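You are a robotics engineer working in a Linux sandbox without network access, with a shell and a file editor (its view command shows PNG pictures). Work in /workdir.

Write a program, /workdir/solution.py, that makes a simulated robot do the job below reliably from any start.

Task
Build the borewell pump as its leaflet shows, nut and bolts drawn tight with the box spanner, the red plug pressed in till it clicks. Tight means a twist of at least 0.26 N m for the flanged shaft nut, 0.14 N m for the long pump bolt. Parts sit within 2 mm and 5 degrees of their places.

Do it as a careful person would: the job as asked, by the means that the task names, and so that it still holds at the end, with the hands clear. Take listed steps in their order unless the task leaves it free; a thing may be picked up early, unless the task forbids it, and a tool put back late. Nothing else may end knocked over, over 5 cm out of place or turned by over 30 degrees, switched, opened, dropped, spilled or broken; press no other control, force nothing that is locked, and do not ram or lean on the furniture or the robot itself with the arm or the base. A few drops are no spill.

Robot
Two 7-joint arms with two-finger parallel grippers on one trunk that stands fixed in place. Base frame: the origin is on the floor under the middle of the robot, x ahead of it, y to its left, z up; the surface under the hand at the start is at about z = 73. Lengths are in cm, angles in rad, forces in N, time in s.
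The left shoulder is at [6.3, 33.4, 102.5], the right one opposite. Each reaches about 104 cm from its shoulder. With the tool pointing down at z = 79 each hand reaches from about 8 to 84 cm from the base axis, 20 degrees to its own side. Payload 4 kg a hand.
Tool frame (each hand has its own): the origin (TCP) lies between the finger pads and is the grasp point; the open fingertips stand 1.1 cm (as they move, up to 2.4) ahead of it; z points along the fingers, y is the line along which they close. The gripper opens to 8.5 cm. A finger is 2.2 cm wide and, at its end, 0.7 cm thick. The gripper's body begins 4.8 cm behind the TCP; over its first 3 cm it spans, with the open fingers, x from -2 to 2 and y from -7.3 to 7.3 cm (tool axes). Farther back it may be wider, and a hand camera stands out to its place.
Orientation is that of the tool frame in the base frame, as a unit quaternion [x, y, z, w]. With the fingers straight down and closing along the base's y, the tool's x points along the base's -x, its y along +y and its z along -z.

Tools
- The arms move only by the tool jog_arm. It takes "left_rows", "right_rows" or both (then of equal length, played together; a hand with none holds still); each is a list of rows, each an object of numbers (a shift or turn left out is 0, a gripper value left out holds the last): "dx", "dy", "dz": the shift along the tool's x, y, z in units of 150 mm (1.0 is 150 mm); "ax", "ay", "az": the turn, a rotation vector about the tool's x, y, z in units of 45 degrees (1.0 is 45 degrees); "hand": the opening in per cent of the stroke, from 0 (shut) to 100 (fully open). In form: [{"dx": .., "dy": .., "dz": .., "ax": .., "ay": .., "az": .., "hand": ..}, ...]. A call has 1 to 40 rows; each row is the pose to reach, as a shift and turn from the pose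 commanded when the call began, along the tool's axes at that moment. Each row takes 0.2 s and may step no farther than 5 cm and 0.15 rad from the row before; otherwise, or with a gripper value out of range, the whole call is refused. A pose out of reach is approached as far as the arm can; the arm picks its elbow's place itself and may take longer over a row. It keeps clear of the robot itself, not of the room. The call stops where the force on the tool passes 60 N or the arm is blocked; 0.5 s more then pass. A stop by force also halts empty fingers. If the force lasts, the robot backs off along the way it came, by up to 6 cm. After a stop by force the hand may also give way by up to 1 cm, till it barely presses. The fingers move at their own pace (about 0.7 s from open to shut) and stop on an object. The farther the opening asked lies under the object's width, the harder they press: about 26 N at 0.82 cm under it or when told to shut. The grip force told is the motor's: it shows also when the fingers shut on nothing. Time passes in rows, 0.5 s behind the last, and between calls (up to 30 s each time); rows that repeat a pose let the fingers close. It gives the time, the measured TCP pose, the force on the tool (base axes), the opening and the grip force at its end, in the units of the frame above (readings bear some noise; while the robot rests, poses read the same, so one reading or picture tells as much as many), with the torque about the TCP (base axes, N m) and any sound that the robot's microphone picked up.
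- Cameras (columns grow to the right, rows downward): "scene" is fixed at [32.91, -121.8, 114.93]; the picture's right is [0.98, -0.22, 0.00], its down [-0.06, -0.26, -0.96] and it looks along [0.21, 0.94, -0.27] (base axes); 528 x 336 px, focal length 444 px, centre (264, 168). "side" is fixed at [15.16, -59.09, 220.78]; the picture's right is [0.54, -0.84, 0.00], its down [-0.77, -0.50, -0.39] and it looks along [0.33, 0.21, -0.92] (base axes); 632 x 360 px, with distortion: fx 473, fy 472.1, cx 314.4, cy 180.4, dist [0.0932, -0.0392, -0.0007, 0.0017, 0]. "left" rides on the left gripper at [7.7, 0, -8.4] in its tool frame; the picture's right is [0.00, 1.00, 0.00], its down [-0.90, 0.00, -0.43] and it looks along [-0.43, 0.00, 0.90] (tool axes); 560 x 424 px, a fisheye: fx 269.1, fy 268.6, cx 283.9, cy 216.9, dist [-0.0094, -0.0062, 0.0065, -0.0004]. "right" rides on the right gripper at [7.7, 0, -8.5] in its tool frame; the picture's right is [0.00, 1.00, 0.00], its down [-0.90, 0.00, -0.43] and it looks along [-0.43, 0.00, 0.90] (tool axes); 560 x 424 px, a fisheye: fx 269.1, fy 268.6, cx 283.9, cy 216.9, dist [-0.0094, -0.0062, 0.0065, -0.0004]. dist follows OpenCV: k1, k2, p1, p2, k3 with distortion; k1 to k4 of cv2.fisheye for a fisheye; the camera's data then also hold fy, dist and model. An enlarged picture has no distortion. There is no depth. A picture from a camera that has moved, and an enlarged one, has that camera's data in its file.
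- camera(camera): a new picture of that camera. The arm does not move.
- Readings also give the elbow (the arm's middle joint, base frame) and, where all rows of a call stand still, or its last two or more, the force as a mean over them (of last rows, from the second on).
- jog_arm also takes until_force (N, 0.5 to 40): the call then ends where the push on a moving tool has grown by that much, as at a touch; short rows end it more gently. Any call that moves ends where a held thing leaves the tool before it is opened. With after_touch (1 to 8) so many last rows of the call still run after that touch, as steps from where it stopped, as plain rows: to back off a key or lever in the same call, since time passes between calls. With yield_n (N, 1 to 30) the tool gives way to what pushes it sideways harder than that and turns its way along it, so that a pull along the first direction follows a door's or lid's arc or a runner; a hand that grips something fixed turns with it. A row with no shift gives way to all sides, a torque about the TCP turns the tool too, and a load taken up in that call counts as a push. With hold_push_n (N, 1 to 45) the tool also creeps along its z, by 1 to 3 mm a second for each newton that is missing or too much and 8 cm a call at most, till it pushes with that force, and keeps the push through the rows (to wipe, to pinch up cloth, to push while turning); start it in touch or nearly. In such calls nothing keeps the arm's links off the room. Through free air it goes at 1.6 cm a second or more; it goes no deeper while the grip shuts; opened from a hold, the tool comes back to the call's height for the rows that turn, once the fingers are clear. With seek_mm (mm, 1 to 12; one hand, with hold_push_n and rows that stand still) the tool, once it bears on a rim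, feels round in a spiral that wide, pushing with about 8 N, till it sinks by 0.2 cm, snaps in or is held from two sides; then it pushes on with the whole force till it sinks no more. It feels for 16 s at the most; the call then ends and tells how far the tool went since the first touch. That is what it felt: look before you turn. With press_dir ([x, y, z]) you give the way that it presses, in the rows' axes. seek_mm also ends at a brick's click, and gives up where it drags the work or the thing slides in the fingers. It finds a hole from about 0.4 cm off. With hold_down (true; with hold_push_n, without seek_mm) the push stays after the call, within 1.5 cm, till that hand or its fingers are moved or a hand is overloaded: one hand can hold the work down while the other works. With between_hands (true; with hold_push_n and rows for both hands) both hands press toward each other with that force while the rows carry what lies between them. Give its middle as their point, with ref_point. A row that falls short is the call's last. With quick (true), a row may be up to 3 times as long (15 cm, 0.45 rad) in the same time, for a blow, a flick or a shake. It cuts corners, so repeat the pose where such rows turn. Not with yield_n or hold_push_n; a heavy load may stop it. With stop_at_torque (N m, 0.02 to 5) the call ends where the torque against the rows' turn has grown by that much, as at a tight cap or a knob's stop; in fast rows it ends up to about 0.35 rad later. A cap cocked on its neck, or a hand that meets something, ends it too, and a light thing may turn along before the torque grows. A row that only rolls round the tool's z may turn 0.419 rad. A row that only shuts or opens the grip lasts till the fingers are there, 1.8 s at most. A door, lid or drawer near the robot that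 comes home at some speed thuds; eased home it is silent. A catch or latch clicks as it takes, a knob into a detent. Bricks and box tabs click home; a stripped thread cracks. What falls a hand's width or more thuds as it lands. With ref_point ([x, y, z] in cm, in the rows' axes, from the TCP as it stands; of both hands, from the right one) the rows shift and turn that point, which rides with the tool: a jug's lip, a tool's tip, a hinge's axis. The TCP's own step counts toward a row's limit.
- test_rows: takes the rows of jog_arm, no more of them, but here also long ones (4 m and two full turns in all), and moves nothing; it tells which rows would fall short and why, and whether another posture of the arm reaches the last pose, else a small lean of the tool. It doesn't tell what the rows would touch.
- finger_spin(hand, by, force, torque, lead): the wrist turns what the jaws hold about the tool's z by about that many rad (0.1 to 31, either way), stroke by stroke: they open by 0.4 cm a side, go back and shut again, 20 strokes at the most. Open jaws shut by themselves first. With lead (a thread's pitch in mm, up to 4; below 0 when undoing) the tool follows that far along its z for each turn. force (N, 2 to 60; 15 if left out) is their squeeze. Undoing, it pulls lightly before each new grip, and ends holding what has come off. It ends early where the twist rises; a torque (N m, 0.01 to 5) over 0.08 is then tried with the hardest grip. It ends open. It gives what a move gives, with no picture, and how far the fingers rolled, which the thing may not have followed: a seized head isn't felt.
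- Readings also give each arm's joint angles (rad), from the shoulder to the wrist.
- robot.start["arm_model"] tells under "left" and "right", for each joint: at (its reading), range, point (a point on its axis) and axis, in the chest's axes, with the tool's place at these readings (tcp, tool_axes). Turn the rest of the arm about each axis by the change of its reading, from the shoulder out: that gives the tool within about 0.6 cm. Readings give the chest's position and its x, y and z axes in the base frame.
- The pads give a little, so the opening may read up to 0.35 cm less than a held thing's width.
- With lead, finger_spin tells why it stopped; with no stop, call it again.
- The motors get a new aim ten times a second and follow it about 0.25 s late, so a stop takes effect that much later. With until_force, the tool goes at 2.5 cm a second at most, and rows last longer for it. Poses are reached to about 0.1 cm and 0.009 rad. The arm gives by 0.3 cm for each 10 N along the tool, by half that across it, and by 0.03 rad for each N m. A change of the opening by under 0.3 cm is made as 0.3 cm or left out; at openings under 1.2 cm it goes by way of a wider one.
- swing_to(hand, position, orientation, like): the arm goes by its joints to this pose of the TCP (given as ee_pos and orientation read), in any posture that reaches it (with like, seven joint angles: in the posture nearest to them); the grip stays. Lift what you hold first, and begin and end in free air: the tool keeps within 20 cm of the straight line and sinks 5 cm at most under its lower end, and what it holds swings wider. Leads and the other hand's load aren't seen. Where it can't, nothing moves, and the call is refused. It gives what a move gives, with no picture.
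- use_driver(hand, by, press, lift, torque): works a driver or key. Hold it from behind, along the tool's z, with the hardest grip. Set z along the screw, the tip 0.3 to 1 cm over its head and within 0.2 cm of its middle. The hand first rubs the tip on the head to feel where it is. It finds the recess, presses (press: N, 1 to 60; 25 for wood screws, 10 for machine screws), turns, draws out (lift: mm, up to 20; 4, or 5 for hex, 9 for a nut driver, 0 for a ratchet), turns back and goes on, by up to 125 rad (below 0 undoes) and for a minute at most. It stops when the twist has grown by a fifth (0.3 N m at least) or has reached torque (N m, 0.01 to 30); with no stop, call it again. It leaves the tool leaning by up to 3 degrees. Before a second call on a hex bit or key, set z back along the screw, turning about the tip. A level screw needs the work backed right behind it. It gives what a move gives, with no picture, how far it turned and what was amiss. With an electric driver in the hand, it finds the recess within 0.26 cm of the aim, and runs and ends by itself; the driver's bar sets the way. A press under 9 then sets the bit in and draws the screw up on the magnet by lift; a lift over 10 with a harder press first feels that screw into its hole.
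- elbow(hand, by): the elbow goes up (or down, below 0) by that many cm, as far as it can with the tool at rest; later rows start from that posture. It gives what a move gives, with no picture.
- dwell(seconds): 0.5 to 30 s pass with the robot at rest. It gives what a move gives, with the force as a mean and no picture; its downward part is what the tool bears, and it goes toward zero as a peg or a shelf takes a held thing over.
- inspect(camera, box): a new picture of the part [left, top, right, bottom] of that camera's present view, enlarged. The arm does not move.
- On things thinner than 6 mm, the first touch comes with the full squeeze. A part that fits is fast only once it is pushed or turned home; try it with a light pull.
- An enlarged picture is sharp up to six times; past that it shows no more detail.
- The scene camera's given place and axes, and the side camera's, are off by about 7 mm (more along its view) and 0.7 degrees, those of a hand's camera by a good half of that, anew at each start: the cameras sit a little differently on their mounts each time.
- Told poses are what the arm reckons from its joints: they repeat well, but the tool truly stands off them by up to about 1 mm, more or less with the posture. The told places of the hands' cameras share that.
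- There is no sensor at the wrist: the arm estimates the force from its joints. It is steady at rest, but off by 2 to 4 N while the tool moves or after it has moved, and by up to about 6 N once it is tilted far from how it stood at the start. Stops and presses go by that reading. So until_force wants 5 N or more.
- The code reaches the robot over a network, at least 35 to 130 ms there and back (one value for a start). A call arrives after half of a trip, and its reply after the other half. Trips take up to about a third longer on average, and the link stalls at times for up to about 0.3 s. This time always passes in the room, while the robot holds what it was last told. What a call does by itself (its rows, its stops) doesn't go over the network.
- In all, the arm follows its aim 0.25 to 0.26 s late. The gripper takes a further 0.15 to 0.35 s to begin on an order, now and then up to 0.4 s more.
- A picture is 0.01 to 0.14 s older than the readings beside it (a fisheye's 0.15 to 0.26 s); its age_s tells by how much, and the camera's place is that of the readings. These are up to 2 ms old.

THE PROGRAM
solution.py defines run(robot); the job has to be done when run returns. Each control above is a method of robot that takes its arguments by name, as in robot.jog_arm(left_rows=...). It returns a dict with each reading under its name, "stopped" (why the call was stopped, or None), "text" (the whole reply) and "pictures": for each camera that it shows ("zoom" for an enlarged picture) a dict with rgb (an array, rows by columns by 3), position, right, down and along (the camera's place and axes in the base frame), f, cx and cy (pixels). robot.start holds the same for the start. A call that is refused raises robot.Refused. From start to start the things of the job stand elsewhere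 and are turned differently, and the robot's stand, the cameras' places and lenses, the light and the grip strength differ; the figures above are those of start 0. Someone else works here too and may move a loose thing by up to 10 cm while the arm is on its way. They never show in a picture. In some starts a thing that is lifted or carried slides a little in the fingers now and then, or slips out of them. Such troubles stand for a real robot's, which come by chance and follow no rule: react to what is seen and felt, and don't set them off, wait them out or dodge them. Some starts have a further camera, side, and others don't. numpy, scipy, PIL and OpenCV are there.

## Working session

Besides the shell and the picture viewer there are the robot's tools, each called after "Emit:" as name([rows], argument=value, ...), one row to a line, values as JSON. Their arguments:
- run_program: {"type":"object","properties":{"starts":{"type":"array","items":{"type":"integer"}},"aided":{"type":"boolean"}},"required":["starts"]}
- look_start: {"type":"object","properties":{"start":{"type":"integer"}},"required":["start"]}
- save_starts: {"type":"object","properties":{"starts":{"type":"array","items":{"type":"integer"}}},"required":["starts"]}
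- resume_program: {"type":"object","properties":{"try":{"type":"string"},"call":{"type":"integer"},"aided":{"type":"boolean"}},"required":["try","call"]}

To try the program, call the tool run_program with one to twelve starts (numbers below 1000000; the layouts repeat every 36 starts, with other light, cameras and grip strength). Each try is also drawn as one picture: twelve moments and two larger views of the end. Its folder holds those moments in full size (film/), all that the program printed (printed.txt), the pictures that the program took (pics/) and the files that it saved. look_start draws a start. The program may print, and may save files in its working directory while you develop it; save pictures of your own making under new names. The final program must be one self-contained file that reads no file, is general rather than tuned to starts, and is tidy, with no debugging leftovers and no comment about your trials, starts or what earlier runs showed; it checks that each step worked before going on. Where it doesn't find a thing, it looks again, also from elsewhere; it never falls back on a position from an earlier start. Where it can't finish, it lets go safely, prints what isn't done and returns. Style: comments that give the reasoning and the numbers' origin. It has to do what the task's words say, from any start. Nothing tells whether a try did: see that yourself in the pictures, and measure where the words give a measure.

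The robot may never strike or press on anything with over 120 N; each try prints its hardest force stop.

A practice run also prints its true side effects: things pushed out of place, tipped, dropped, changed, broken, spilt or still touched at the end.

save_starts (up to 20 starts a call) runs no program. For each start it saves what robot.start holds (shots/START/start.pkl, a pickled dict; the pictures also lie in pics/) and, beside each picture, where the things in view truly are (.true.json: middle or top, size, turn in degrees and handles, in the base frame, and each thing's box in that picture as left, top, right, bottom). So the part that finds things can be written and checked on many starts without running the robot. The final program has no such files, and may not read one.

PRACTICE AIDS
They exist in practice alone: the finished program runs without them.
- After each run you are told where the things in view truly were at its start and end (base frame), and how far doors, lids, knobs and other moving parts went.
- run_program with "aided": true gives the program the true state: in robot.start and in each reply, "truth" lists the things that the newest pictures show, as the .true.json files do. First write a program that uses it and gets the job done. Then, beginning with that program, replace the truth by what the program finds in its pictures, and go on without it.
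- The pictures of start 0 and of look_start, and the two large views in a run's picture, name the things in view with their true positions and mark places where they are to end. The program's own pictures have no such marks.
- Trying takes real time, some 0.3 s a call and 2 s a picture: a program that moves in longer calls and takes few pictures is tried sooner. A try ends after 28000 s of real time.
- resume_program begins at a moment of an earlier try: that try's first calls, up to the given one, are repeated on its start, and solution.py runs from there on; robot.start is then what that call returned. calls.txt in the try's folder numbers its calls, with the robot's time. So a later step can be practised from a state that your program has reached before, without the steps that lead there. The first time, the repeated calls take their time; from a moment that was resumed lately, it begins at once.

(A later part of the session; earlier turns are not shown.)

```bash
cd /workdir && ls && wc -l src/* && cat mk.sh lg.sh && cat /tmp/cfg.py; cat ex13.py
```

```text
arm.py
dbg.py
dev.py
ex1.py
ex10.py
ex11.py
ex12.py
ex13.py
ex2.py
ex3.py
ex4.py
ex5.py
ex6.py
ex7.py
ex8.py
ex9.py
fix3.npy
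lg.sh
lib0.py
m1.py
m2.py
mk.sh
mos.py
ov.py
ovs.sh
pics
pre1.py
rect.py
rs.sh
runs
sheet.py
shots
solution.py
src
src_old
src_old2
src_old3
src_old4
src_old5
src_old6
start0
sub.py
t1.py
t10.py
t11.py
t12.py
t13.py
t14.py
t15.py
t16.py
t2.py
t3.py
t4.py
t5.py
t6.py
t7.py
t8.py
t9.py
v
   109 src/a_head.py
   320 src/b_vision.py
   188 src/c_shapes.py
   170 src/d_hand.py
    34 src/e_calib.py
   187 src/f_survey.py
    84 src/g_room.py
   192 src/h_arm.py
   180 src/h_picker.py
   153 src/i_finder.py
   173 src/i_fitter.py
   272 src/j_build.py
    12 src/k_run.py
  2074 total
#!/bin/bash
cd /workdir; cat src/*.py "$@" > solution.py; python3 -c "import ast;ast.parse(open('solution.py').read())" && wc -l solution.py
#!/bin/bash
d=$(ls -d /workdir/runs/$(printf %03d ${1%%.*})_*$( [[ $1 == *.* ]] && echo start${1##*.}) | head -1); shift
sed -E 's/ sd .*//; s/ +/ /g; s/\[ /[/g; s/ \]/]/g; s/ -?0\. / 0 /g; s/ -?0\. / 0 /g; s/ -?0\.\]/ 0]/' $d/log.txt | sed -E 's/; the commanded pose now[^F]*//; s/\{.hand.: .right.*\} \|//; s/stopped in row ([0-9]+) .right hand.:/STOP r\1/; s/the force on the tool changed by as much as was asked/force /; s/, .press_dir.[^}]*//' | cut -c1-${W:-330} | grep -E "${1:-.}" | tail -${2:-60}
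SEED=1; TOUCH=True; PLAN=[(WASHER,2),(NUT,2),(SPANNER,2),(BOLT,3)]

def cycle(f,kind,leans,home,reps,rng):
    hand=f.hand; target=f.base@Pose([0,0,21 if kind is BOLT else 15.5])
    for rep in range(reps+1):
        c=_N['call']
        f.fetch(kind,leans,target)
        print('GOT',kind.name,rep,'calls',_N['call']-c,'held %.2f'%hand.held)
        if rep and kind is not SPANNER: f.sight(hand.delivery(hand.load.pose,target,0),f.pump,[f.base])
        if rep==reps:
            if kind is SPANNER: f.put_spanner_back()
            else:
                spot=f.open_spots(Thing(kind,home))[0]; p=hand.upright(Pose(spot+0.8*UP),0); hand.travel(hand.delivery(hand.load.pose,Pose(spot+0.8*UP),0))
                hand.grip(4); hand.load=None; f.wanted.remove(kind); hand.move(hand.pose.moved(4*UP))
            return
        way=unit((f.base.p-home.p)*[1,1,0]); at=home.p+way*rng.uniform(1.2 if kind in LONG else 0,5)+rng.normal(size=3)*[.4,.4,0]+UP*rng.uniform(4.5,7)
        goal=hand.delivery(hand.load.pose,Pose(at),kind.period if kind is SPANNER else 0)
        hand.travel(goal); hand.grip(kind.width+1.5); hand.load=None; hand.travel(hand.pose.moved(2*UP)); print('DROP',kind.name,at-home.p)
        f.room.dropped.add(kind); f.room.things.append(Thing(kind,home,True,True))

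@guarded
def run(robot):
    f=Builder(robot); f.start(); f.set_up(); mark(f,'set up'); hand=f.hand
    rng=np.random.default_rng(int(abs(robot.start['right_ee_pos'][0])*100)+SEED); bad=[]
    if TOUCH:
      spot=f.open_spots(f.spare(WASHER)[0])[0]
      for lean,w in ((0,0),(0,3),(20,3),(50,0.6)):
        R=hand_axes(hand.bearing(spot)+EASY,lean*DEG); low=(hand_skin(w)@R[2]).min(); p=Pose(spot+(0.8-low)*UP,R); hand.travel(p,w); hand.move(p.moved(-1.5*UP),0.1,until_force=6)
        hand.read(robot.dwell(seconds=0.5)); print('TOUCH',lean,w,'%.2f'%(hand.measured(hand_skin(hand.width))[:,2].min()-f.room.table),hand.force); hand.pose=hand.measured; hand.move(p)
    for kind,reps in PLAN:
        leans={WASHER:LEANS,NUT:(0,),SPANNER:(-20,-25,-30),BOLT:(-20,-25,-30,-35,-40)}[kind]
        home=min(f.spare(kind),key=lambda t:np.linalg.norm(t.pose.p-hand.shoulder)).pose
        try: cycle(f,kind,leans,home,reps,rng)
        except (Trouble,robot.Refused) as e:
            print('FAILED',kind.name,e); bad.append(str(e)); f.hand.retire()
        mark(f,kind.name)
    say('failed',bad)
```

```bash
cd /workdir && cat src/a_head.py src/b_vision.py src/c_shapes.py src/d_hand.py
```

```text
"""Builds the borewell pump of the leaflet."""
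import contextlib
import itertools
import math

import cv2
import numpy as np
from scipy.ndimage import map_coordinates
from scipy.optimize import least_squares
from scipy.spatial.transform import Rotation

UP = np.array([0.0, 0.0, 1.0])
DEG = math.pi / 180


class Trouble(Exception):
    """A step cannot be done; the text says why."""


class Slipped(Trouble):
    """What the fingers held has left them."""


class Blocked(Trouble):
    """The arm cannot get to a pose; another one may do."""


# ---------------------------------------------------------------- poses

def spin(vector):
    return Rotation.from_rotvec(vector).as_matrix()


def about_z(angle):
    return spin(UP * angle)


def wrap(angle, period=2 * math.pi):
    return (angle + period / 2) % period - period / 2


def unit(v):
    return v / (np.linalg.norm(v, axis=-1, keepdims=True) + 1e-12)


def level(heading):
    return np.array([math.cos(heading), math.sin(heading), 0.0])


def swing_onto(a, b):
    """The least turn that takes the unit vector a to b."""
    axis = np.cross(a, b)
    if np.linalg.norm(axis) < 1e-9:
        axis = np.cross(a, [0.6, 0.8, 0.0])
    return spin(unit(axis) * math.atan2(np.linalg.norm(np.cross(a, b)), a @ b))


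class Pose:
    """A place p and axes R (columns). a @ b chains poses; a(points) maps points out of a."""

    def __init__(self, p, R=None):
        self.p = np.array(p, float)
        self.R = np.eye(3) if R is None else np.array(R, float)

    def __matmul__(self, other):
        return Pose(self.p + self.R @ other.p, self.R @ other.R)

    def __call__(self, points):
        return np.asarray(points, float) @ self.R.T + self.p

    def inv(self):
        return Pose(-self.R.T @ self.p, self.R.T)

    def moved(self, shift):
        return Pose(self.p + shift, self.R)

    def nudged(self, by):
        """Shifted by by[:3] and turned on the spot by the rotation vector by[3:]."""
        return Pose(self.p + by[:3], spin(by[3:]) @ self.R)

    def beyond(self, other):
        """The shift and turn that nudge the other pose onto this one."""
        return np.r_[self.p - other.p, Rotation.from_matrix(self.R @ other.R.T).as_rotvec()]

    def turned(self, R, pivot):
        return Pose(pivot + R @ (self.p - pivot), R @ self.R)

    @property
    def yaw(self):
        return math.atan2(self.R[1, 0], self.R[0, 0])

    @property
    def tilt(self):
        return math.acos(np.clip(self.R[2, 2], -1, 1))


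def hand_axes(heading, lean):
    """Tool axes with the camera's side toward `heading` and the fingers leaning that way."""
    out = level(heading)
    x = out * math.cos(lean) + UP * math.sin(lean)
    z = out * math.sin(lean) - UP * math.cos(lean)
    return np.column_stack([x, np.cross(z, x), z])


def fingertip(opening):
    """How far the fingertips stand ahead of the TCP: they swing on links 5.7 cm long, from
    1.1 cm when open to 2.4 cm when shut."""
    return math.sqrt(5.715 ** 2 - (min(opening, 8.5) / 2 - 0.56) ** 2) - 3.26


# ---------------------------------------------------------------- fitting shapes to pictures

DARK = 25  # Grey levels added before colours are compared by ratio, to drown the grain of dark areas.
FAINT = 0.035  # A relative colour step of this size is as likely grain or wood as a part's edge.


class Shape:
    """The edges of a thing in its own frame, and the solids that hide them from a camera."""

    def __init__(self, gap=0.12):
        self.gap = gap
        # Per edge point: its place, the edge's direction, and a place just off the surface.
        self.pts, self.tan, self.off = np.zeros((3, 0, 3))
        self.solids, self.boxes, self.walls, self.lumps = [], [], [], []

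    def add(self, pts, tan, out):
        self.pts, self.tan = np.vstack([self.pts, pts]), np.vstack([self.tan, tan])
        self.off = np.vstack([self.off, pts + 0.035 * out])
        return self

    def ring(self, r, z, at=(0, 0), out=(1, 1)):
        a = np.linspace(0, 2 * math.pi, int(np.clip(6.3 * r / self.gap, 20, 90)), endpoint=False)
        radial = np.c_[np.cos(a), np.sin(a), 0 * a]
        return self.add(np.r_[at, z] + r * radial, np.cross(UP, radial), out[0] * radial + out[1] * UP)

    def line(self, a, b, out):
        n = int(np.clip(np.linalg.norm(np.subtract(b, a)) / self.gap, 4, 30))
        pts = a + np.outer(np.arange(1, n + 1) / (n + 1), np.subtract(b, a))
        return self.add(pts, np.tile(unit(np.subtract(b, a)), (n, 1)), np.array(out))

    def loop(self, corners, out=(1, 1)):
        """A level polygon, its corners given counter-clockwise."""
        for a, b in zip(corners, np.roll(corners, -1, axis=0)):
            self.line(a, b, out[0] * np.cross(unit(b - a), UP) + out[1] * UP)
        return self

    def hexagon(self, flats, z, at=(0, 0), phase=0.0, out=(1, 1)):
        return self.loop(hex_corners(flats, z, at, phase), out)

    def solid(self, profile, at=(0, 0)):
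        """A turned body from its (radius, height) outline, rastered at 0.1 mm."""
        outline = np.array([corner[:2] for corner in profile], float)
        low = outline[:, 1].min() - 0.01
        cells = np.round((outline - [0, low]) * 100).astype(np.int32)
        grid = np.zeros((cells[:, 1].max() + 2, cells[:, 0].max() + 2), np.uint8)
        self.solids.append((cv2.fillPoly(grid, [cells], 1) > 0, low, at))
        return self

    def turned(self, profile, at=(0, 0)):
        """A turned body, outlined counter-clockwise. Each corner gives a ring (bar those with a
        third entry, which hardly show), and each outer wall a silhouette."""
        outline = np.array([corner[:2] for corner in profile], float)
        sides = unit(outline - np.roll(outline, 1, axis=0))
        for i, (r, z) in enumerate(outline):
            run = sides[i] + sides[(i + 1) % len(sides)]
            if r > 0 and len(profile[i]) == 2:
                self.ring(r, z, at, (run[1], -run[0]))
            if r == outline[i - 1, 0] > 0 and z - outline[i - 1, 1] > 0.45:
                self.walls.append((r, outline[i - 1, 1], z, at))
        return self.solid(profile, at)

    def screen(self, low, high):
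        """A box that only hides edges."""
        self.boxes.append((np.array(low), np.array(high)))
        return self

    def block(self, low, high):
        """A box, by the edges of its top."""
        (x0, y0, _), (x1, y1, z) = low, high
        return self.screen(low, high).loop(np.array([(x0, y0, z), (x1, y0, z), (x1, y1, z), (x0, y1, z)]))

    def lump(self, middle, half, bevel):
        """A box with bevelled edges, of which only the outline shows."""
        signs = np.stack(np.meshgrid(*[(-1, 1)] * 3), -1).reshape(-1, 1, 3)
        self.lumps.append((middle + signs * (np.array(half) - bevel * (1 - np.eye(3)))).reshape(-1, 3))
        return self.screen(np.subtract(middle, half) + bevel / 2 + 0.02, np.add(middle, half) - bevel / 2 - 0.02)

    def stacked(self, other, z):
        """Adds another shape, raised by z."""
        up = z * UP
        self.pts, self.off = np.vstack([self.pts, other.pts + up]), np.vstack([self.off, other.off + up])
        self.tan = np.vstack([self.tan, other.tan])
        self.solids += [(grid, low + z, at) for grid, low, at in other.solids]
        self.walls += [(r, z0 + z, z1 + z, at) for r, z0, z1, at in other.walls]
        return self

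    def edges(self, eye):
        """The edge points and their directions that can be seen from `eye` (own frame)."""
        pts, tan, off = [self.pts], [self.tan], [self.off]
        for r, z0, z1, at in self.walls:
            out = eye[:2] - at
            if np.linalg.norm(out) > 1.5 * r:
                z = np.linspace(z0, z1, int(np.clip((z1 - z0) / self.gap, 4, 60)))[1:-1]
                for side in (-1, 1):
                    radial = level(math.atan2(out[1], out[0]) + side * math.acos(r / np.linalg.norm(out)))
                    pts.append(np.r_[at, 0] + r * radial + np.outer(z, UP))
                    tan.append(np.tile(UP, (len(z), 1)))
                    off.append(pts[-1] + 0.035 * radial)
        for corners in self.lumps:
            rays = (corners - eye) @ swing_onto(UP, unit(corners.mean(0) - eye))
            rim = corners[cv2.convexHull(np.float32(rays[:, :2] / rays[:, 2:]), returnPoints=False).ravel()]
            for a, b in zip(rim, np.roll(rim, 1, axis=0)):
                pts.append(np.linspace(a, b, int(np.linalg.norm(b - a) / self.gap) + 2)[1:-1])
                tan.append(np.tile(unit(b - a), (len(pts[-1]), 1)))
                off.append(pts[-1])
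        seen = ~self.hides(np.vstack(off), eye)
        return np.vstack(pts)[seen], np.vstack(tan)[seen]

    def hides(self, pts, eye):
        steps = np.r_[np.arange(0.05, 2.5, 0.07), np.arange(2.5, 15, 0.25)].astype(np.float32)
        x, y, z = (pts.T.astype(np.float32)[..., None]
                   + unit(eye - pts).T.astype(np.float32)[..., None] * steps)
        hidden = np.zeros(len(pts), bool)
        for grid, low, at in self.solids:
            col = np.minimum(np.hypot(x - at[0], y - at[1]) * 100 + 0.5, grid.shape[1] - 1)
            row = np.clip((z - low) * 100 + 0.5, 0, grid.shape[0] - 1)
            hidden |= grid[row.astype(np.int32), col.astype(np.int32)].any(1)
        for low, high in self.boxes:
            hidden |= crosses_box(pts, eye, low, high)
        return hidden


def hex_corners(flats, z, at=(0, 0), phase=0.0):
    a = phase + np.arange(6) * math.pi / 3
    r = flats / math.sqrt(3)
    return np.c_[at[0] + r * np.cos(a), at[1] + r * np.sin(a), z + 0 * a]


def crosses_box(pts, eye, low, high):
    d = eye - pts
    d = np.where(np.abs(d) < 1e-9, 1e-9, d)
    a, b = (low - pts) / d, (high - pts) / d
    return np.maximum(np.minimum(a, b).max(1), 0) < np.minimum(np.maximum(a, b).min(1), 1)


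def gripper_boxes(opening):
    """Boxes in the tool frame round the pads, their links and the body, which block the view."""
    h, tip = opening / 2, fingertip(opening)
    boxes = [((-2, -7.5, -15), (2, 7.5, -4.7))]
    for half, y0, y1, z0, z1 in ((1.17, h - 0.05, h + 1.4, tip - 3.9, tip + 0.07),
                                 (2.0, min(h, 0.5 * h + 0.3), h + 3.4, -4.8, tip - 3.7)):
        boxes += [((-half, y0, z0), (half, y1, z1)), ((-half, -y1, z0), (half, -y0, z1))]
    return np.array(boxes, float)


class View:
    """One picture of a hand camera. `fix` is how the camera truly sits against its told pose."""

    def __init__(self, picture, fix=None, tool=None, opening=8.5):
        self.rgb = np.asarray(picture['rgb'])
        axes = np.column_stack([picture['right'], picture['down'], picture['along']])
        self.told = Pose(picture['position'], Rotation.from_matrix(axes).as_matrix())
        self.cam = self.told if fix is None else self.told @ fix
        self.f = np.array([picture['f'], picture.get('fy', picture['f'])], float)
        # The told centre counts from the corner of the first pixel, arrays from its middle.
        self.centre = np.array([picture['cx'], picture['cy']], float) - 0.5
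        self.dist = picture['dist'] if picture.get('model') == 'fisheye' else None
        self.tool, self.opening, self.screen = tool, opening, None  # A screen is a shape and pose in the way.
        self.size = np.array(self.rgb.shape[1::-1])
        self.soft, self.fields = {}, {}

    def project(self, pts, cam=None):
        x = (cam or self.cam).inv()(pts)
        if self.dist is None:
            return x[..., :2] / np.maximum(x[..., 2:], 0.1) * self.f + self.centre
        r = np.hypot(x[..., 0], x[..., 1]) + 1e-9
        t = np.arctan2(r, x[..., 2])
        t = t * (1 + sum(k * t ** (2 * i + 2) for i, k in enumerate(self.dist)))
        return x[..., :2] * (t / r)[..., None] * self.f + self.centre

    def scale(self, point):
        """Pixels per cm at a point."""
        d = self.cam.inv()(point)
        return self.f[0] / max(d[2] if self.dist is None else np.linalg.norm(d), 1.0)

    def shows(self, pts):
        uv = self.project(pts)
        seen = ((uv > 4) & (uv < self.size - 5)).all(1)
        if self.tool is not None:
            back = self.tool.inv()
            for low, high in gripper_boxes(self.opening):
                seen &= ~crosses_box(back(pts), back(self.cam.p), low, high)
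        if self.screen is not None:
            shape, pose = self.screen
            seen &= ~shape.hides(pose.inv()(pts), pose.inv()(self.cam.p))
        return seen

    def smooth(self, blur):
        if blur not in self.soft:
            self.soft[blur] = cv2.GaussianBlur(self.rgb.astype(np.float32), (0, 0), blur) + DARK
        return self.soft[blur]

    def edge_points(self, shape, pose):
        pts, tan = shape.edges(pose.inv()(self.cam.p))
        seen = self.shows(pose(pts))
        return pts[seen], tan[seen]

    def normals(self, pose, pts, tan):
        uv = self.project(pose(pts))
        along = unit(self.project(pose(pts + 0.01 * tan)) - uv)
        return uv, np.c_[-along[:, 1], along[:, 0]]

    def slopes(self, pose, pts):
        """How the pixels of a thing's points move as its pose is nudged (points x 2 x 6)."""
        world = pose(pts)
        shift = np.stack([self.project(world + 0.01 * e) - self.project(world) for e in np.eye(3)], -1) * 100
        return np.dstack([shift, np.cross((world - pose.p)[:, None], shift)])

    def contrast(self, uv, normal, offsets, blur):
        """The colour step across each model edge at the given offsets from it, as a share of
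        the brightness there, so that an edge counts the same in dim and in bright light."""
        along = np.c_[normal[:, 1], -normal[:, 0]]
        sides = []
        for side in (-0.6 * blur, 0.6 * blur):
            at = uv[:, None] + normal[:, None] * (offsets + side)[:, None]
            sides.append(sum(cv2.remap(self.smooth(blur), np.float32(at + along[:, None] * slide * blur),
                                       None, cv2.INTER_LINEAR, borderMode=cv2.BORDER_REPLICATE)
                             for slide in (-1.5, 0, 1.5)))
        return np.linalg.norm((sides[1] - sides[0]) / sides[0].mean(1, keepdims=True), axis=2)

    def match(self, uv, normal, reach, blur):
        """For each model edge point the offset to the likeliest picture edge, and its weight."""
        step = max(0.5, reach / 10)
        offsets = np.arange(-round(reach / step) - 1, round(reach / step) + 2) * step
        c = self.contrast(uv, normal, offsets, blur)
        a, b, d = c[:, :-2], c[:, 1:-1], c[:, 2:]
        firm = b ** 2 / (b ** 2 + FAINT ** 2)
        merit = ((b >= a) & (b > d)) * firm * b ** 0.3 * np.exp(-(offsets[1:-1] / reach) ** 2 * 1.5)
        pick = np.arange(len(uv)), merit.argmax(1)
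        between = 0.5 * (a - d)[pick] / np.minimum((a - 2 * b + d)[pick], -1e-9)
        return offsets[1:-1][pick[1]] + np.clip(between, -0.5, 0.5) * step, firm[pick] * (merit[pick] > 0)


def edge_field(image, blur):
    """Per pixel a complex number: its size (0 to 1) tells how sure an edge is there, its angle is
    twice that of the edge's normal. A strong edge counts little more than a clear one."""
< truncated lines 347-543 >
...half sizes x and y grown by a radius, and its height.
    colour: log(red / green), log(blue / green) and log(green), each less the table's; taken so,
    they stay the same in any light. `face` is the height at which most of that colour shows.
    period: the turn in degrees after which it looks the same (0 if it is round).
    grip: the width across which the fingers take it, and the height that their tips keep.
    rests: the tilts in degrees at which it can come to rest after a fall.
    waists: heights and widths across which it can be taken when it lies so.
    more: further bulks that rise from it, each with its place."""

    def __init__(self, name, shape, bulk, colour, face, period=0, grip=(0, 0), rests=(), waists=(), more=()):
        self.name, self.shape, self.bulk, self.colour, self.face = name, shape, bulk, colour, face
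        self.period, self.radius, self.height = period * DEG, bulk[2], bulk[3]
        self.width, self.floor = grip
        self.rests, self.waists = rests, waists
        self.blocks = [((0, 0), bulk), *more]
        self.points = np.vstack([shape.pts, *shape.lumps])

    def turnings(self, pose, most):
        """The pose turned about its axis by up to `most` degrees either way, in steps of some
        1 mm at its corners: a fit draws edges in from no farther."""
        step = 2 if self.bulk[1] else 10
        count = int(most / step) if self.period else 0
        return [pose @ Pose([0, 0, 0], about_z(k * step * DEG)) for k in range(-count, count + 1)]

    def resting(self, place, R):
        """Its pose when it rests, turned by R, with its middle over a place."""
        return Pose(place - np.r_[R[:2, 2] * self.height / 2, (self.points @ R[2]).min()], R)


BROWN, STEEL = (0.24, -0.08, -0.55), (-0.13, 0.2, 0.0)
BASE = Kind('base', base_shape(), (4.6, 6.6, 0, 0.55), (0.51, 0.04, -0.75), 0.55, 180,
            more=[((0, 0), (0, LUG, 0.9, 4.1)), ((0, 0), (0, 0, 2.9, 4.95)), ((0, 0), (0, 0, 0.64, STUD))])
# Rack and tray are screwed down by a bracket at each end; the tray has pegs for the washer and the nut.
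RACK = Kind('rack', rack_shape(), (2.2, 8, 0, 4.4), BROWN, 3.5, 180, more=[((0, 0), (1.1, 10, 0, 0.3))])
TRAY = Kind('tray', Shape(0.25).block((-1.57, -4.5, 0), (1.57, 4.5, 0.6)), (1.57, 4.5, 0, 0.55), BROWN, 0.6, 180,
            more=[((0, 0), (1.1, 6.5, 0, 0.3)), ((0, 2.5), (0, 0, 0.9, 1.5)), ((0, -2.5), (0, 0, 0.5, 1.2))])
SCREW = Kind('screw', Shape(), (0, 0, 0.5, 0.65), STEEL, 0.65)
LEAFLET = Kind('leaflet', leaflet_shape(), (1.5, 21.3, 0, 2.6), (-0.14, 0.17, 0.5), 2.6, 90,
               more=[((8 + z * 0.29, 0), (10 - z * 0.29, 21.3, 0, z + 2)) for z in range(0, 26, 2)])
# In the hand the spanner is measured by its tube alone: its rounded handle would spoil the fit.
TUBE = tube_shape().screen((-3.3, -0.9, 7.7), (3.3, 0.9, 9.6))
HOLSTER = Shape(0.06).ring(0.93, 4.0, out=(-1, 1))  # The mouth of the hole that it stands in.
SPANNER = Kind('spanner', tube_shape().lump((0, 0, 8.7), (3.2, 0.775, 0.89), 0.35),
               (3.2, 0.8, 0, 9.6), (0.08, -0.68, 0.2), 8.9, 180, (1.6, 6.8), [90.4], [(5.6, 1.18), (3.5, 1.18)])
WASHER = Kind('washer', Shape().turned([(0.69, 0), (1.5, 0), (1.5, 0.4), (0.756, 0.4, 0), (0.69, 0.32)]),
              (0, 0, 1.5, 0.4), (0.62, 0, -0.45), 0.4, 0, (3.0, -0.6), [90], [(0.2, 3.0)])
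IMPELLER = Kind('impeller',
                Shape().turned([(0.6, 0, 0), (1.3, 0), (1.3, 0.5), (2.25, 0.5), (2.25, 1.2), (0.9, 1.2),
                                (0.9, 2.0), (0.6, 2.0, 0)]).hexagon(1.16, 2.0, out=(-1, 1)),
                (0, 0, 2.25, 2.0), (-0.14, 0.22, -0.85), 1.0, 60, (4.5, 0.12), [90, 180], [(0.85, 4.5)])
BOWL = Kind('bowl', Shape().turned(SOCKET + spigot(2.0)).turned([(1, 1.49), (2.11, 1.49), (2.11, 1.6), (1, 1.6)]),
            (0, 0, 2.9, 2.45), (-0.09, 0.055, 0.28), 1.5, 0, (5.8, 0.25), [90, 180], [(1.0, 5.8)])
SLEEVE = Kind('sleeve', Shape().turned([(0.72, 0), (0.945, 0), (0.945, 1.2), (0.748, 1.2), (0.668, 1.1)]),
              (0, 0, 0.945, 1.2), BROWN, 0.7, 0, (1.89, 0.12), [90], [(0.6, 1.89)])
NUT = Kind('nut', Shape(0.06).turned([(0.31, 0), (0.95, 0), (0.95, 0.11), (0.875, 0.23), (0.5, 0.23, 0),
                                      (0.5, 1.0, 0), (0.31, 1.0)]).hexagon(1.0, 1.0),
           (0, 0, 0.95, 1.0), STEEL, 0.3, 60, (1.0, 0.33), [116, 180], [(0.06, 1.9)])
VALVE = Kind('valve body', Shape().turned(SOCKET + spigot(3.4) + [(2.4, 3.3, 0), (1.48, 3.3), (1.35, 3.17),
                                                                  (1.35, 2.8), (2.4, 2.8, 0)]),
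             (0, 0, 2.9, 3.85), STEEL, 2.4, 0, (5.8, 0.9), [90, 180], [(1.7, 5.8)])
POPPET = Kind('poppet',
              Shape().turned([(0, 0), (1.135, 0), (1.29, 0.15), (1.29, 0.6), (1.9, 0.6), (1.9, 0.8), (1.805, 0.8),
                              (1.805, 0.94), (1.65, 1.1), (0.64, 1.1), (0.64, 2.48), (0.54, 2.6), (0, 2.6)]),
              (0, 0, 1.9, 2.6), (-0.54, 0.69, -0.57), 1.0, 0, (1.28, 1.25), [127, 180], [(0.7, 3.8)])
HEAD = Kind('head', head_shape(), (0, 1.85, 2.9, 4.2), (0.12, -0.2, -0.35), 1.8, 180, (3.28, 2.75),
            [90, 124, 180], [(1.2, 5.8), (3.9, 3.28)])
EYE = Shape(0.04).turned(HEAD_LUG)
PLUG = Kind('plug', Shape().turned([(0, 0), (1.25, 0), (1.25, 0.65), (1.8, 0.65), (1.8, 1.6), (1.65, 1.75), (0, 1.75)]),
            (0, 0, 1.8, 1.75), (0.88, 0.16, -0.55), 1.3, 0, (3.6, 0.25), [50, 90, 180], [(1.1, 3.6)])
BOLT = Kind('bolt', bolt_shape(), (0, 0, 0.64, 16.6), STEEL, 16.6, 60, (1.28, SHANK - 0.75), [88.7],
            [(z, 0.56) for z in (13.7, 10, 6.5)])
# The long things as sticks: both ends, the radius and the colour.
LONG = {BOLT: [((0, 0, 0), (0, 0, SHANK), 0.28, STEEL), ((0, 0, SHANK), (0, 0, 16.6), 0.56, STEEL)],
        SPANNER: [((0, 0, 0), (0, 0, 2.2), 0.83, STEEL), ((0, 0, 2.2), (0, 0, 7.8), 0.59, STEEL),
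                  ((-3.1, 0, 8.7), (3.1, 0, 8.7), 0.8, SPANNER.colour)]}


# ---------------------------------------------------------------- one arm

UPPER_ARM, FOREARM, WRIST = 42.07, 31.43, 30.95  # Link lengths of the arm model; the last ends at the TCP.
STROKE = 8.5
PLUMB = 25.5 * DEG  # With the fingers leaning this much, the hand's camera looks straight down.


class Hand:
    """An arm with its gripper and camera. `pose` is where the tool was last sent or seen: rows
    are reckoned from it, so that the noise of the readings stays out of the moves."""

    def __init__(self, robot, side):
        self.robot, self.side = robot, side
        self.read(robot.start)
        self.pose = self.measured
        self.lens = View(robot.start['pictures'][side])
        self.mounts = [self.measured.inv() @ self.lens.told]
        self.fix = Pose([0, 0, 0])
        self.chest = Pose(robot.start['chest position'], np.transpose(robot.start['chest axes']))
        self.model = {key: np.array(value, float) for key, value in robot.start['arm_model'][side].items()}
        self.shoulder = self.chest(self.model['point'][1])
        self.inward = -np.sign(self.shoulder[1])  # Headings grow toward the other arm by this sign.

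    def read(self, reply):
        def own(key):
            return np.array(reply[f'{self.side}_{key}'], float)
        self.reply = reply
        self.measured = Pose(own('ee_pos'), Rotation.from_quat(own('orientation')).as_matrix())
        self.force, self.torque, self.joints = own('force'), own('wrist_torque'), own('joint angles')
        self.width = float(own('gripper_width'))
        return reply

    def said(self, words):
        return words in self.reply['text']

    @property
    def mount(self):
        """The camera's told pose in the tool frame, as a mean over all pictures so far."""
        first = self.mounts[0]
        return first.nudged(np.median([mount.beyond(first) for mount in self.mounts], axis=0))

    def bearing(self, point):
        return math.atan2(point[1] - self.shoulder[1], point[0] - self.shoulder[0])

    def heading(self, pose):
        """The way that the camera's side faces, within half a turn of straight out from the
        shoulder; the wrist's dead zone lies at that half turn."""
        out = self.bearing(pose.p)
        return out + wrap(math.atan2(pose.R[0, 1], -pose.R[1, 1]) - out)

    def bend(self, pose):
        """How far the wrist bends at this pose with the elbow up; None if it is out of reach."""
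        span = pose.p - WRIST * pose.R[:, 2] - self.shoulder
        d = np.linalg.norm(span)
        if not 27 < d < UPPER_ARM + FOREARM - 0.9:  # Near full stretch the arm gets inexact.
            return None
        along = (UPPER_ARM ** 2 - FOREARM ** 2 + d * d) / (2 * d)
        elbow = span * along / d + math.sqrt(UPPER_ARM ** 2 - along ** 2) * unit(UP - span * span[2] / d ** 2)
        bend = math.acos(np.clip(unit(span - elbow) @ pose.R[:, 2], -1, 1))
        return bend if bend < 1.95 else None  # The joint ends at 2.04 rad.

    def tool_at(self, joints):
        """The tool's pose at these joint angles, by the arm model."""
        model, pose = self.model, self.chest
        for point, axis, turn in zip(model['point'], model['axis'], joints - model['at']):
            pose = pose @ Pose([0, 0, 0]).turned(spin(axis * turn), point)
        return pose @ Pose(model['tcp'], model['tool_axes'].T)

    def posture(self, pose, like=None):
        """Joint angles for a pose, with the elbow up and all joints well within their ranges.
        Of the wrist's two ways to get there it takes the easier, or the one `like` has."""
        low, high = self.model['range'].T

        def strain(joints):
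            miss = self.tool_at(joints).beyond(pose) * np.repeat([3, 100], 3)
            return np.r_[miss, joints[2], 0.5 * joints[4], (joints[4:] / 2.4) ** 4]

        seeds = [like[4:]] if like is not None else itertools.product([0], (1, -1), (2, -2))
        return min((least_squares(strain, [self.bearing(pose.p) * self.inward, 0.6, 0, 1.4, *seed], bounds=(low, high), ftol=1e-3)
                    for seed in seeds), key=lambda found: found.cost).x

    def reaches(self, poses):
        """Whether the arm, in the posture that it has now, could follow these poses."""
        picked = np.unique(np.linspace(0, len(poses) - 1, 40).astype(int))
        text = self.robot.test_rows(**self.rows([poses[i] for i in picked]))['text']
        if 'fall short' in text: print('   TEST', self.joints.round(2), text[-200:])
        return 'fall short' not in text

    def glide(self, start, goal, step, turn=0.13):
        """Poses from start to goal, at most `step` cm and `turn` rad apart."""
        swivel = self.heading(goal) - self.heading(start)
        rest = Rotation.from_matrix(start.R.T @ about_z(-swivel) @ goal.R).as_rotvec()
        n = max(1, math.ceil(max(np.linalg.norm(goal.p - start.p) / step,
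                                 (abs(swivel) + np.linalg.norm(rest)) / turn)))
        return [Pose(start.p + t * (goal.p - start.p), about_z(t * swivel) @ start.R @ spin(t * rest))
                for t in np.arange(1, n + 1) / n]

    def rows(self, poses, opening=None):
        rows = []
        for pose in poses:
            by = (self.pose.inv() @ pose).beyond(Pose([0, 0, 0])) / np.repeat([15, 45 * DEG], 3)
            rows.append(dict(zip(('dx', 'dy', 'dz', 'ax', 'ay', 'az'), by.tolist())))
            if opening is not None:
                rows[-1]['hand'] = float(np.clip(100 * opening / STROKE, 0, 100))
        return {self.side + '_rows': rows}

    def follow(self, poses, opening=None, **options):
        """Plays the poses as rows; False if the arm was stopped or fell short."""
        for i in range(0, len(poses), 40):
            reply = self.read(self.robot.jog_arm(**self.rows(poses[i:i + 40], opening), **options))
            self.pose = poses[i:i + 40][-1]
            off = self.measured.beyond(self.pose)
            halted = reply['stopped'] or self.said('stopped in row')
            if halted or np.linalg.norm(off[:3]) > 0.6 or np.linalg.norm(off[3:]) > 0.04 or 'hold_push_n' in options:
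                if not halted and 'hold_push_n' not in options: print('   OFF', off, self.joints, reply['text'].split('\n')[:2], reply['text'].split('\n')[-2:])
                self.pose = self.measured
                return False
        return True

    def move(self, goal, step=2.0, **options):
        return self.follow(self.glide(self.pose, goal, step), **options)

    def shift(self, by, step=1.0, **options):
        return self.move(self.pose.moved(by), step, **options)

    def grip(self, opening):
        self.follow([self.pose], opening)
        return self.width

    def swing(self, joints):
        """Goes to these joint angles, in stages so short that the way is the straight one.
        A stage that is refused, as happens where the wrist is stretched out, is skipped."""
        for stride in (0.9, 0.4):
            for stage in np.linspace(self.joints, joints, int(np.abs(joints - self.joints).max() / stride) + 2)[1:]:
                pose = self.tool_at(stage)
                with contextlib.suppress(self.robot.Refused):
                    self.read(self.robot.swing_to(hand=self.side, position=pose.p.tolist(), like=stage.tolist(),
                                                  orientation=Rotation.from_matrix(pose.R).as_quat().tolist()))
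                    self.pose = self.measured
            print('   swung', self.joints.round(2), 'off %.2f' % np.abs(self.joints - joints).max())
            if np.abs(self.joints - joints).max() < 0.5:
                return

    def aimed(self, eye, heading, lean=PLUMB):
        """The tool pose that puts the camera at `eye`."""
        R = hand_axes(heading, lean)
        return Pose(eye - R @ self.mount.p, R)

    def look(self, points=None, radius=0.0):
        """A picture; if points are given, enlarged to show `radius` cm around each."""
        # Pictures lag by up to 0.26 s, so the arm has to have been at rest for that long.
        self.read(self.robot.dwell(seconds=0.5))
        if points is None:
            picture = self.robot.camera(camera=self.side)['pictures'][self.side]
        else:
            camera = self.pose @ self.mount @ self.fix
            size, points = self.lens.size, np.atleast_2d(points)
            at = self.lens.project(points, camera)
            around = self.lens.f[0] * radius / np.maximum(np.linalg.norm(points - camera.p, axis=1), radius)[:, None]
            low, high = (at - around).min(0), (at + around).max(0)
            half = int(np.clip((high - low).max() / 2, 40, size[1] // 2))
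            u, v = np.clip((low + high) / 2, half, size - half).astype(int).tolist()
            reply = self.robot.inspect(camera=self.side, box=[u - half, v - half, u + half, v + half])
            picture = reply['pictures']['zoom']
        view = View(picture, self.fix, opening=self.width)
        self.mounts.append(self.measured.inv() @ view.told)
        self.pose = view.tool = view.told @ self.mount.inv()
        return view
```

```bash
cd /workdir && sed -n 235,320p src/b_vision.py; sed -n 1,115p src/c_shapes.py
```

```text
def edge_field(image, blur):
    """Per pixel a complex number: its size (0 to 1) tells how sure an edge is there, its angle is
    twice that of the edge's normal. A strong edge counts little more than a clear one."""
    gx, gy = (cv2.Sobel(np.log(image), cv2.CV_32F, *d) * (0.15 * blur) for d in ((1, 0), (0, 1)))
    size = np.sqrt((gx * gx + gy * gy).sum(2)) + 1e-9
    return ((gx + 1j * gy) ** 2).sum(2) / size / (size + 3 * FAINT)


def slide(view, shape, pose, span, spread):
    """Slides the shape's outline over the picture by up to `span` cm, in the two ways that its
    leeway makes likeliest; gives the best score and pose."""
    pts, tan = view.edge_points(shape, pose)
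    if len(pts) < 15:
        return 0.0, pose
    keep = np.linspace(0, len(pts) - 1, min(len(pts), 260)).astype(int)
    uv, normal = view.normals(pose, pts[keep], tan[keep])
    slopes = view.slopes(pose, pts[keep]) @ spread
    ways = np.linalg.pinv(slopes.mean(0))
    ways /= np.linalg.norm(slopes @ ways, axis=1).max(0)  # Each moves the fastest point by one pixel.
    scale = view.scale(pose(pts.mean(0)))
    step = max(1.0, 0.035 * scale, span * scale / 30)
    blur = max(1.0, round(1.6 * step) / 2)
    if blur not in view.fields:
        view.fields[blur] = np.pad(edge_field(view.smooth(blur), blur), 1)
    n = int(span * scale / step) + 1
    grid = np.stack(np.meshgrid(*[np.arange(-n, n + 1) * step] * 2)).reshape(2, -1)
    u, v = np.clip(np.rint(uv[..., None] + slopes @ ways @ grid + 1).astype(np.int32), 0,
                   view.size[:, None] + 1).swapaxes(0, 1)
    agree = (view.fields[blur][v, u] * ((normal @ [1, -1j]) ** 2)[:, None]).real
    score = np.maximum(agree, -0.1).mean(0)
    return score.max(), pose.nudged(spread @ ways @ grid[:, score.argmax()])


class Fit:
    """A fitted pose. `score` is the share of the model's visible edges that the picture shows;
    `cov` is the covariance of its shift and turn in the base axes."""

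    def __init__(self, pose, score=0.0, cov=None):
        self.pose, self.score, self.cov = pose, score, cov


def leeway(shift, turn, axes=np.eye(3), pivot=(0, 0, 0)):
    """How far a pose may be off, in cm along and degrees about the given axes, as a 6 x 6 root
    of its covariance. 0 holds that freedom fast. It turns about a point `pivot` away from it."""
    spread = np.kron(np.eye(2), axes) * np.r_[np.ones(3) * shift, np.ones(3) * turn * DEG]
    spread[:3, 3:] = np.cross(pivot, spread[3:, 3:].T).T
    return spread


def refine(views, shape, pose, spread, start=0.08):
    """Draws the shape's edges onto those of the pictures by weighted Gauss-Newton steps.
    `start` is the distance in cm from which edges are first drawn in."""
    total = np.zeros(6)
    for stage, reach_cm in enumerate((start, start * 0.7, 0.045, 0.03, 0.02, 0.02)):
        if stage % 2 == 0:
            seen = [view.edge_points(shape, pose) for view in views]
        rows, misses, weights, gates = [], [], [], []
        for view, (pts, tan) in zip(views, seen):
            if len(pts) < 15:
                continue
            reach = max(1.6, reach_cm * view.scale(pose(pts.mean(0))))
            uv, normal = view.normals(pose, pts, tan)
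            miss, weight = view.match(uv, normal, reach, max(1.0, round(reach / 2.5) / 2))
            rows.append((normal[..., None] * view.slopes(pose, pts)).sum(1))
            misses.append(miss)
            weights.append(weight)
            gates.append(np.full(len(pts), reach / 2.5))
        if not rows:
            return Fit(pose)
        J, miss, weight, gate = np.vstack(rows) @ spread, *map(np.concatenate, (misses, weights, gates))
        step = np.zeros(6)
        for _ in range(4):
            # Neighbouring points err together, so about ten count as one reading.
            w = weight / (1 + ((miss - J @ step) / gate) ** 2) / gate ** 2 / 10
            information = J.T @ (J * w[:, None]) + np.eye(6)
            step = np.linalg.solve(information, J.T @ (w * miss) - total)
        total += step
        pose = pose.nudged(spread @ step)
    score = (weight * np.exp(-((miss - J @ step) / (1.6 * gate)) ** 2)).mean()
    return Fit(pose, float(score), spread @ np.linalg.solve(information, spread.T))


def locate(view, shape, guesses, span, spread, keep=2):
    """The best fit near any of the guessed poses, each searched `span` cm around."""
    found = sorted((slide(view, shape, pose, span, spread) for pose in guesses), key=lambda pair: -pair[0])
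    return max((refine([view], shape, pose, spread) for _, pose in found[:keep]), key=lambda fit: fit.score)


# ---------------------------------------------------------------- the things
# Outlines are (radius, height) in cm from each thing's own underside, measured on the parts.

SOCKET = [(2.4, 0.48), (2.68, 0.48), (2.77, 0), (2.9, 0)]
LUG = 4.0  # The bolts stand this far from the pump's axis.
SHANK = 15.8  # A bolt's length under its flange.
STUD = 14.69  # The height of the shaft's threaded end.


def spigot(z):
    """The rim of a casing part whose shoulder is at z; the next part's socket goes over it."""
    return [(2.9, z), (2.645, z), (2.645, z + 0.33), (2.524, z + 0.45), (2.4, z + 0.45)]


def base_shape():
    shape = Shape(0.2).block((-4.59, -6.6, 0), (4.59, 6.6, 0.55))
    for corner in ((3.5, 5.5), (-3.5, 5.5), (-3.5, -5.5), (3.5, -5.5)):
        shape.hexagon(1.04, 1.0, corner)
    shape.turned([(0, 0.55), (2.9, 0.55, 0)] + spigot(4.5) + [(2.4, 4.2, 0), (0, 4.2)])
    for y in (-LUG, LUG):
        shape.turned([(0.31, 2.7, 0), (0.895, 2.7), (0.895, 4.1), (0.67, 4.1), (0.31, 3.75)], (0, y))
    shape.solid([(0, 3.9), (0.55, 3.9), (0.55, 13.3), (0.28, 13.7), (0.28, 14.6), (0.17, STUD), (0, STUD)])
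    for corner in hex_corners(1.11, 5.0):
        shape.line(corner, corner + 8 * UP, unit(corner * [1, 1, 0]))
    shape.gap = 0.06
    return shape.hexagon(1.11, 13.3).ring(0.2, STUD)


HEAD_LUG = [(0.325, 0.5), (0.745, 0.5), (0.745, 2.6), (0.477, 2.6), (0.325, 2.44)]


def head_shape():
    shape = Shape().turned(SOCKET + [(2.9, 2.35), (2.65, 2.6), (1.64, 2.6), (1.64, 4.2), (1.4, 4.2),
                                     (1.3, 4.09), (1.3, 2.24), (2.4, 2.24, 0)])
    for y in (-LUG, LUG):
        shape.turned(HEAD_LUG, (0, y))
    return shape


def tube_shape():
    return Shape(0.1).turned([(0.5, 0, 0), (0.835, 0), (0.835, 2.2), (0.59, 2.2), (0.59, 7.8, 0), (0.5, 7.8, 0)])


def bolt_shape():
    shape = Shape(0.06).turned([(0, 0), (0.28, 0, 0), (0.28, SHANK, 0), (0.64, SHANK), (0.64, SHANK + 0.08, 0),
                                (0.5, SHANK + 0.13, 0), (0.45, 16.55, 0), (0, 16.55)])
    for corner in hex_corners(1.0, SHANK + 0.25):
        shape.line(corner, corner + 0.5 * UP, unit(corner * [1, 1, 0]))
    shape.hexagon(1.0, 16.55).hexagon(0.91, 16.6)
    shape.gap = 0.02  # Both ends of the bright thread get much weight, or one may be taken for the other.
    shape.ring(0.3, 0.06, out=(1, 0)).ring(0.3, 1.8, out=(1, 0))
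    shape.gap = 0.25
    return shape


def rack_shape():
    shape = Shape(0.25).block((-2.2, -8, 0), (2.2, 8, 4.4))
    for y, r in ((-4.6, 0.93), (1.7, 0.38), (6.2, 0.38)):
        shape.ring(r, 4.41, (0, y), (-1, 1))
    return shape


def leaflet_shape():
    """The leaflet's board: its foot runs along y, and it leans back toward x at 60 degrees."""
    shape = Shape(1.0)
    left, right, up = np.array([-1.5, 21.3, 0.05]), np.array([-1.5, -21.3, 0.05]), np.array([15, 0, 26])
    return shape.line(left, right, UP).line(left, left + up, UP).line(right, right + up, UP)


def outline(bulk, grown=0.0):
    """Points round a bulk's foot, counter-clockwise."""
    a = (np.arange(32) + 0.5) * math.pi / 16
    out = np.c_[np.cos(a), np.sin(a), 0 * a]
    return np.sign(out) * [bulk[0], bulk[1], 0] + out * (bulk[2] + grown)


def outside(points, bulk):
    """How far points lie outside of a bulk as seen from above, in its own frame."""
    beyond = np.abs(points[..., :2]) - bulk[:2]
    return np.linalg.norm(np.maximum(beyond, 0), axis=-1) + np.minimum(beyond.max(-1), 0) - bulk[2]


class Thing:
    """One thing on the table. `loose` ones are still to be fitted, and others may move them;
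    `perched` ones stand in the rack or on a peg; `begun` ones have been handled already."""
    begun, misses = False, 0

    def __init__(self, kind, pose, loose=False, perched=False):
        self.kind, self.pose, self.loose, self.perched = kind, pose, loose, perched

    @property
    def middle(self):
        return self.pose([0, 0, self.kind.height / 2])

    @property
    def tipped(self):
        return self.pose.tilt > 35 * DEG

    @property
    def hull(self):
        """Points round its bulk, at heights no more than 2 cm apart."""
        foot = outline(self.kind.bulk)
        return self.pose(np.vstack(np.linspace(foot, foot + self.kind.height * UP, int(self.kind.height / 2) + 2)))

    @property
    def blocks(self):
        return [(self.pose @ Pose([*at, 0]), bulk) for at, bulk in self.kind.blocks]


class Kind:
    """One sort of thing.
    bulk: the room that it takes, a box of half sizes x and y grown by a radius, and its height.
    colour: log(red / green), log(blue / green) and log(green), each less the table's; taken so,
```

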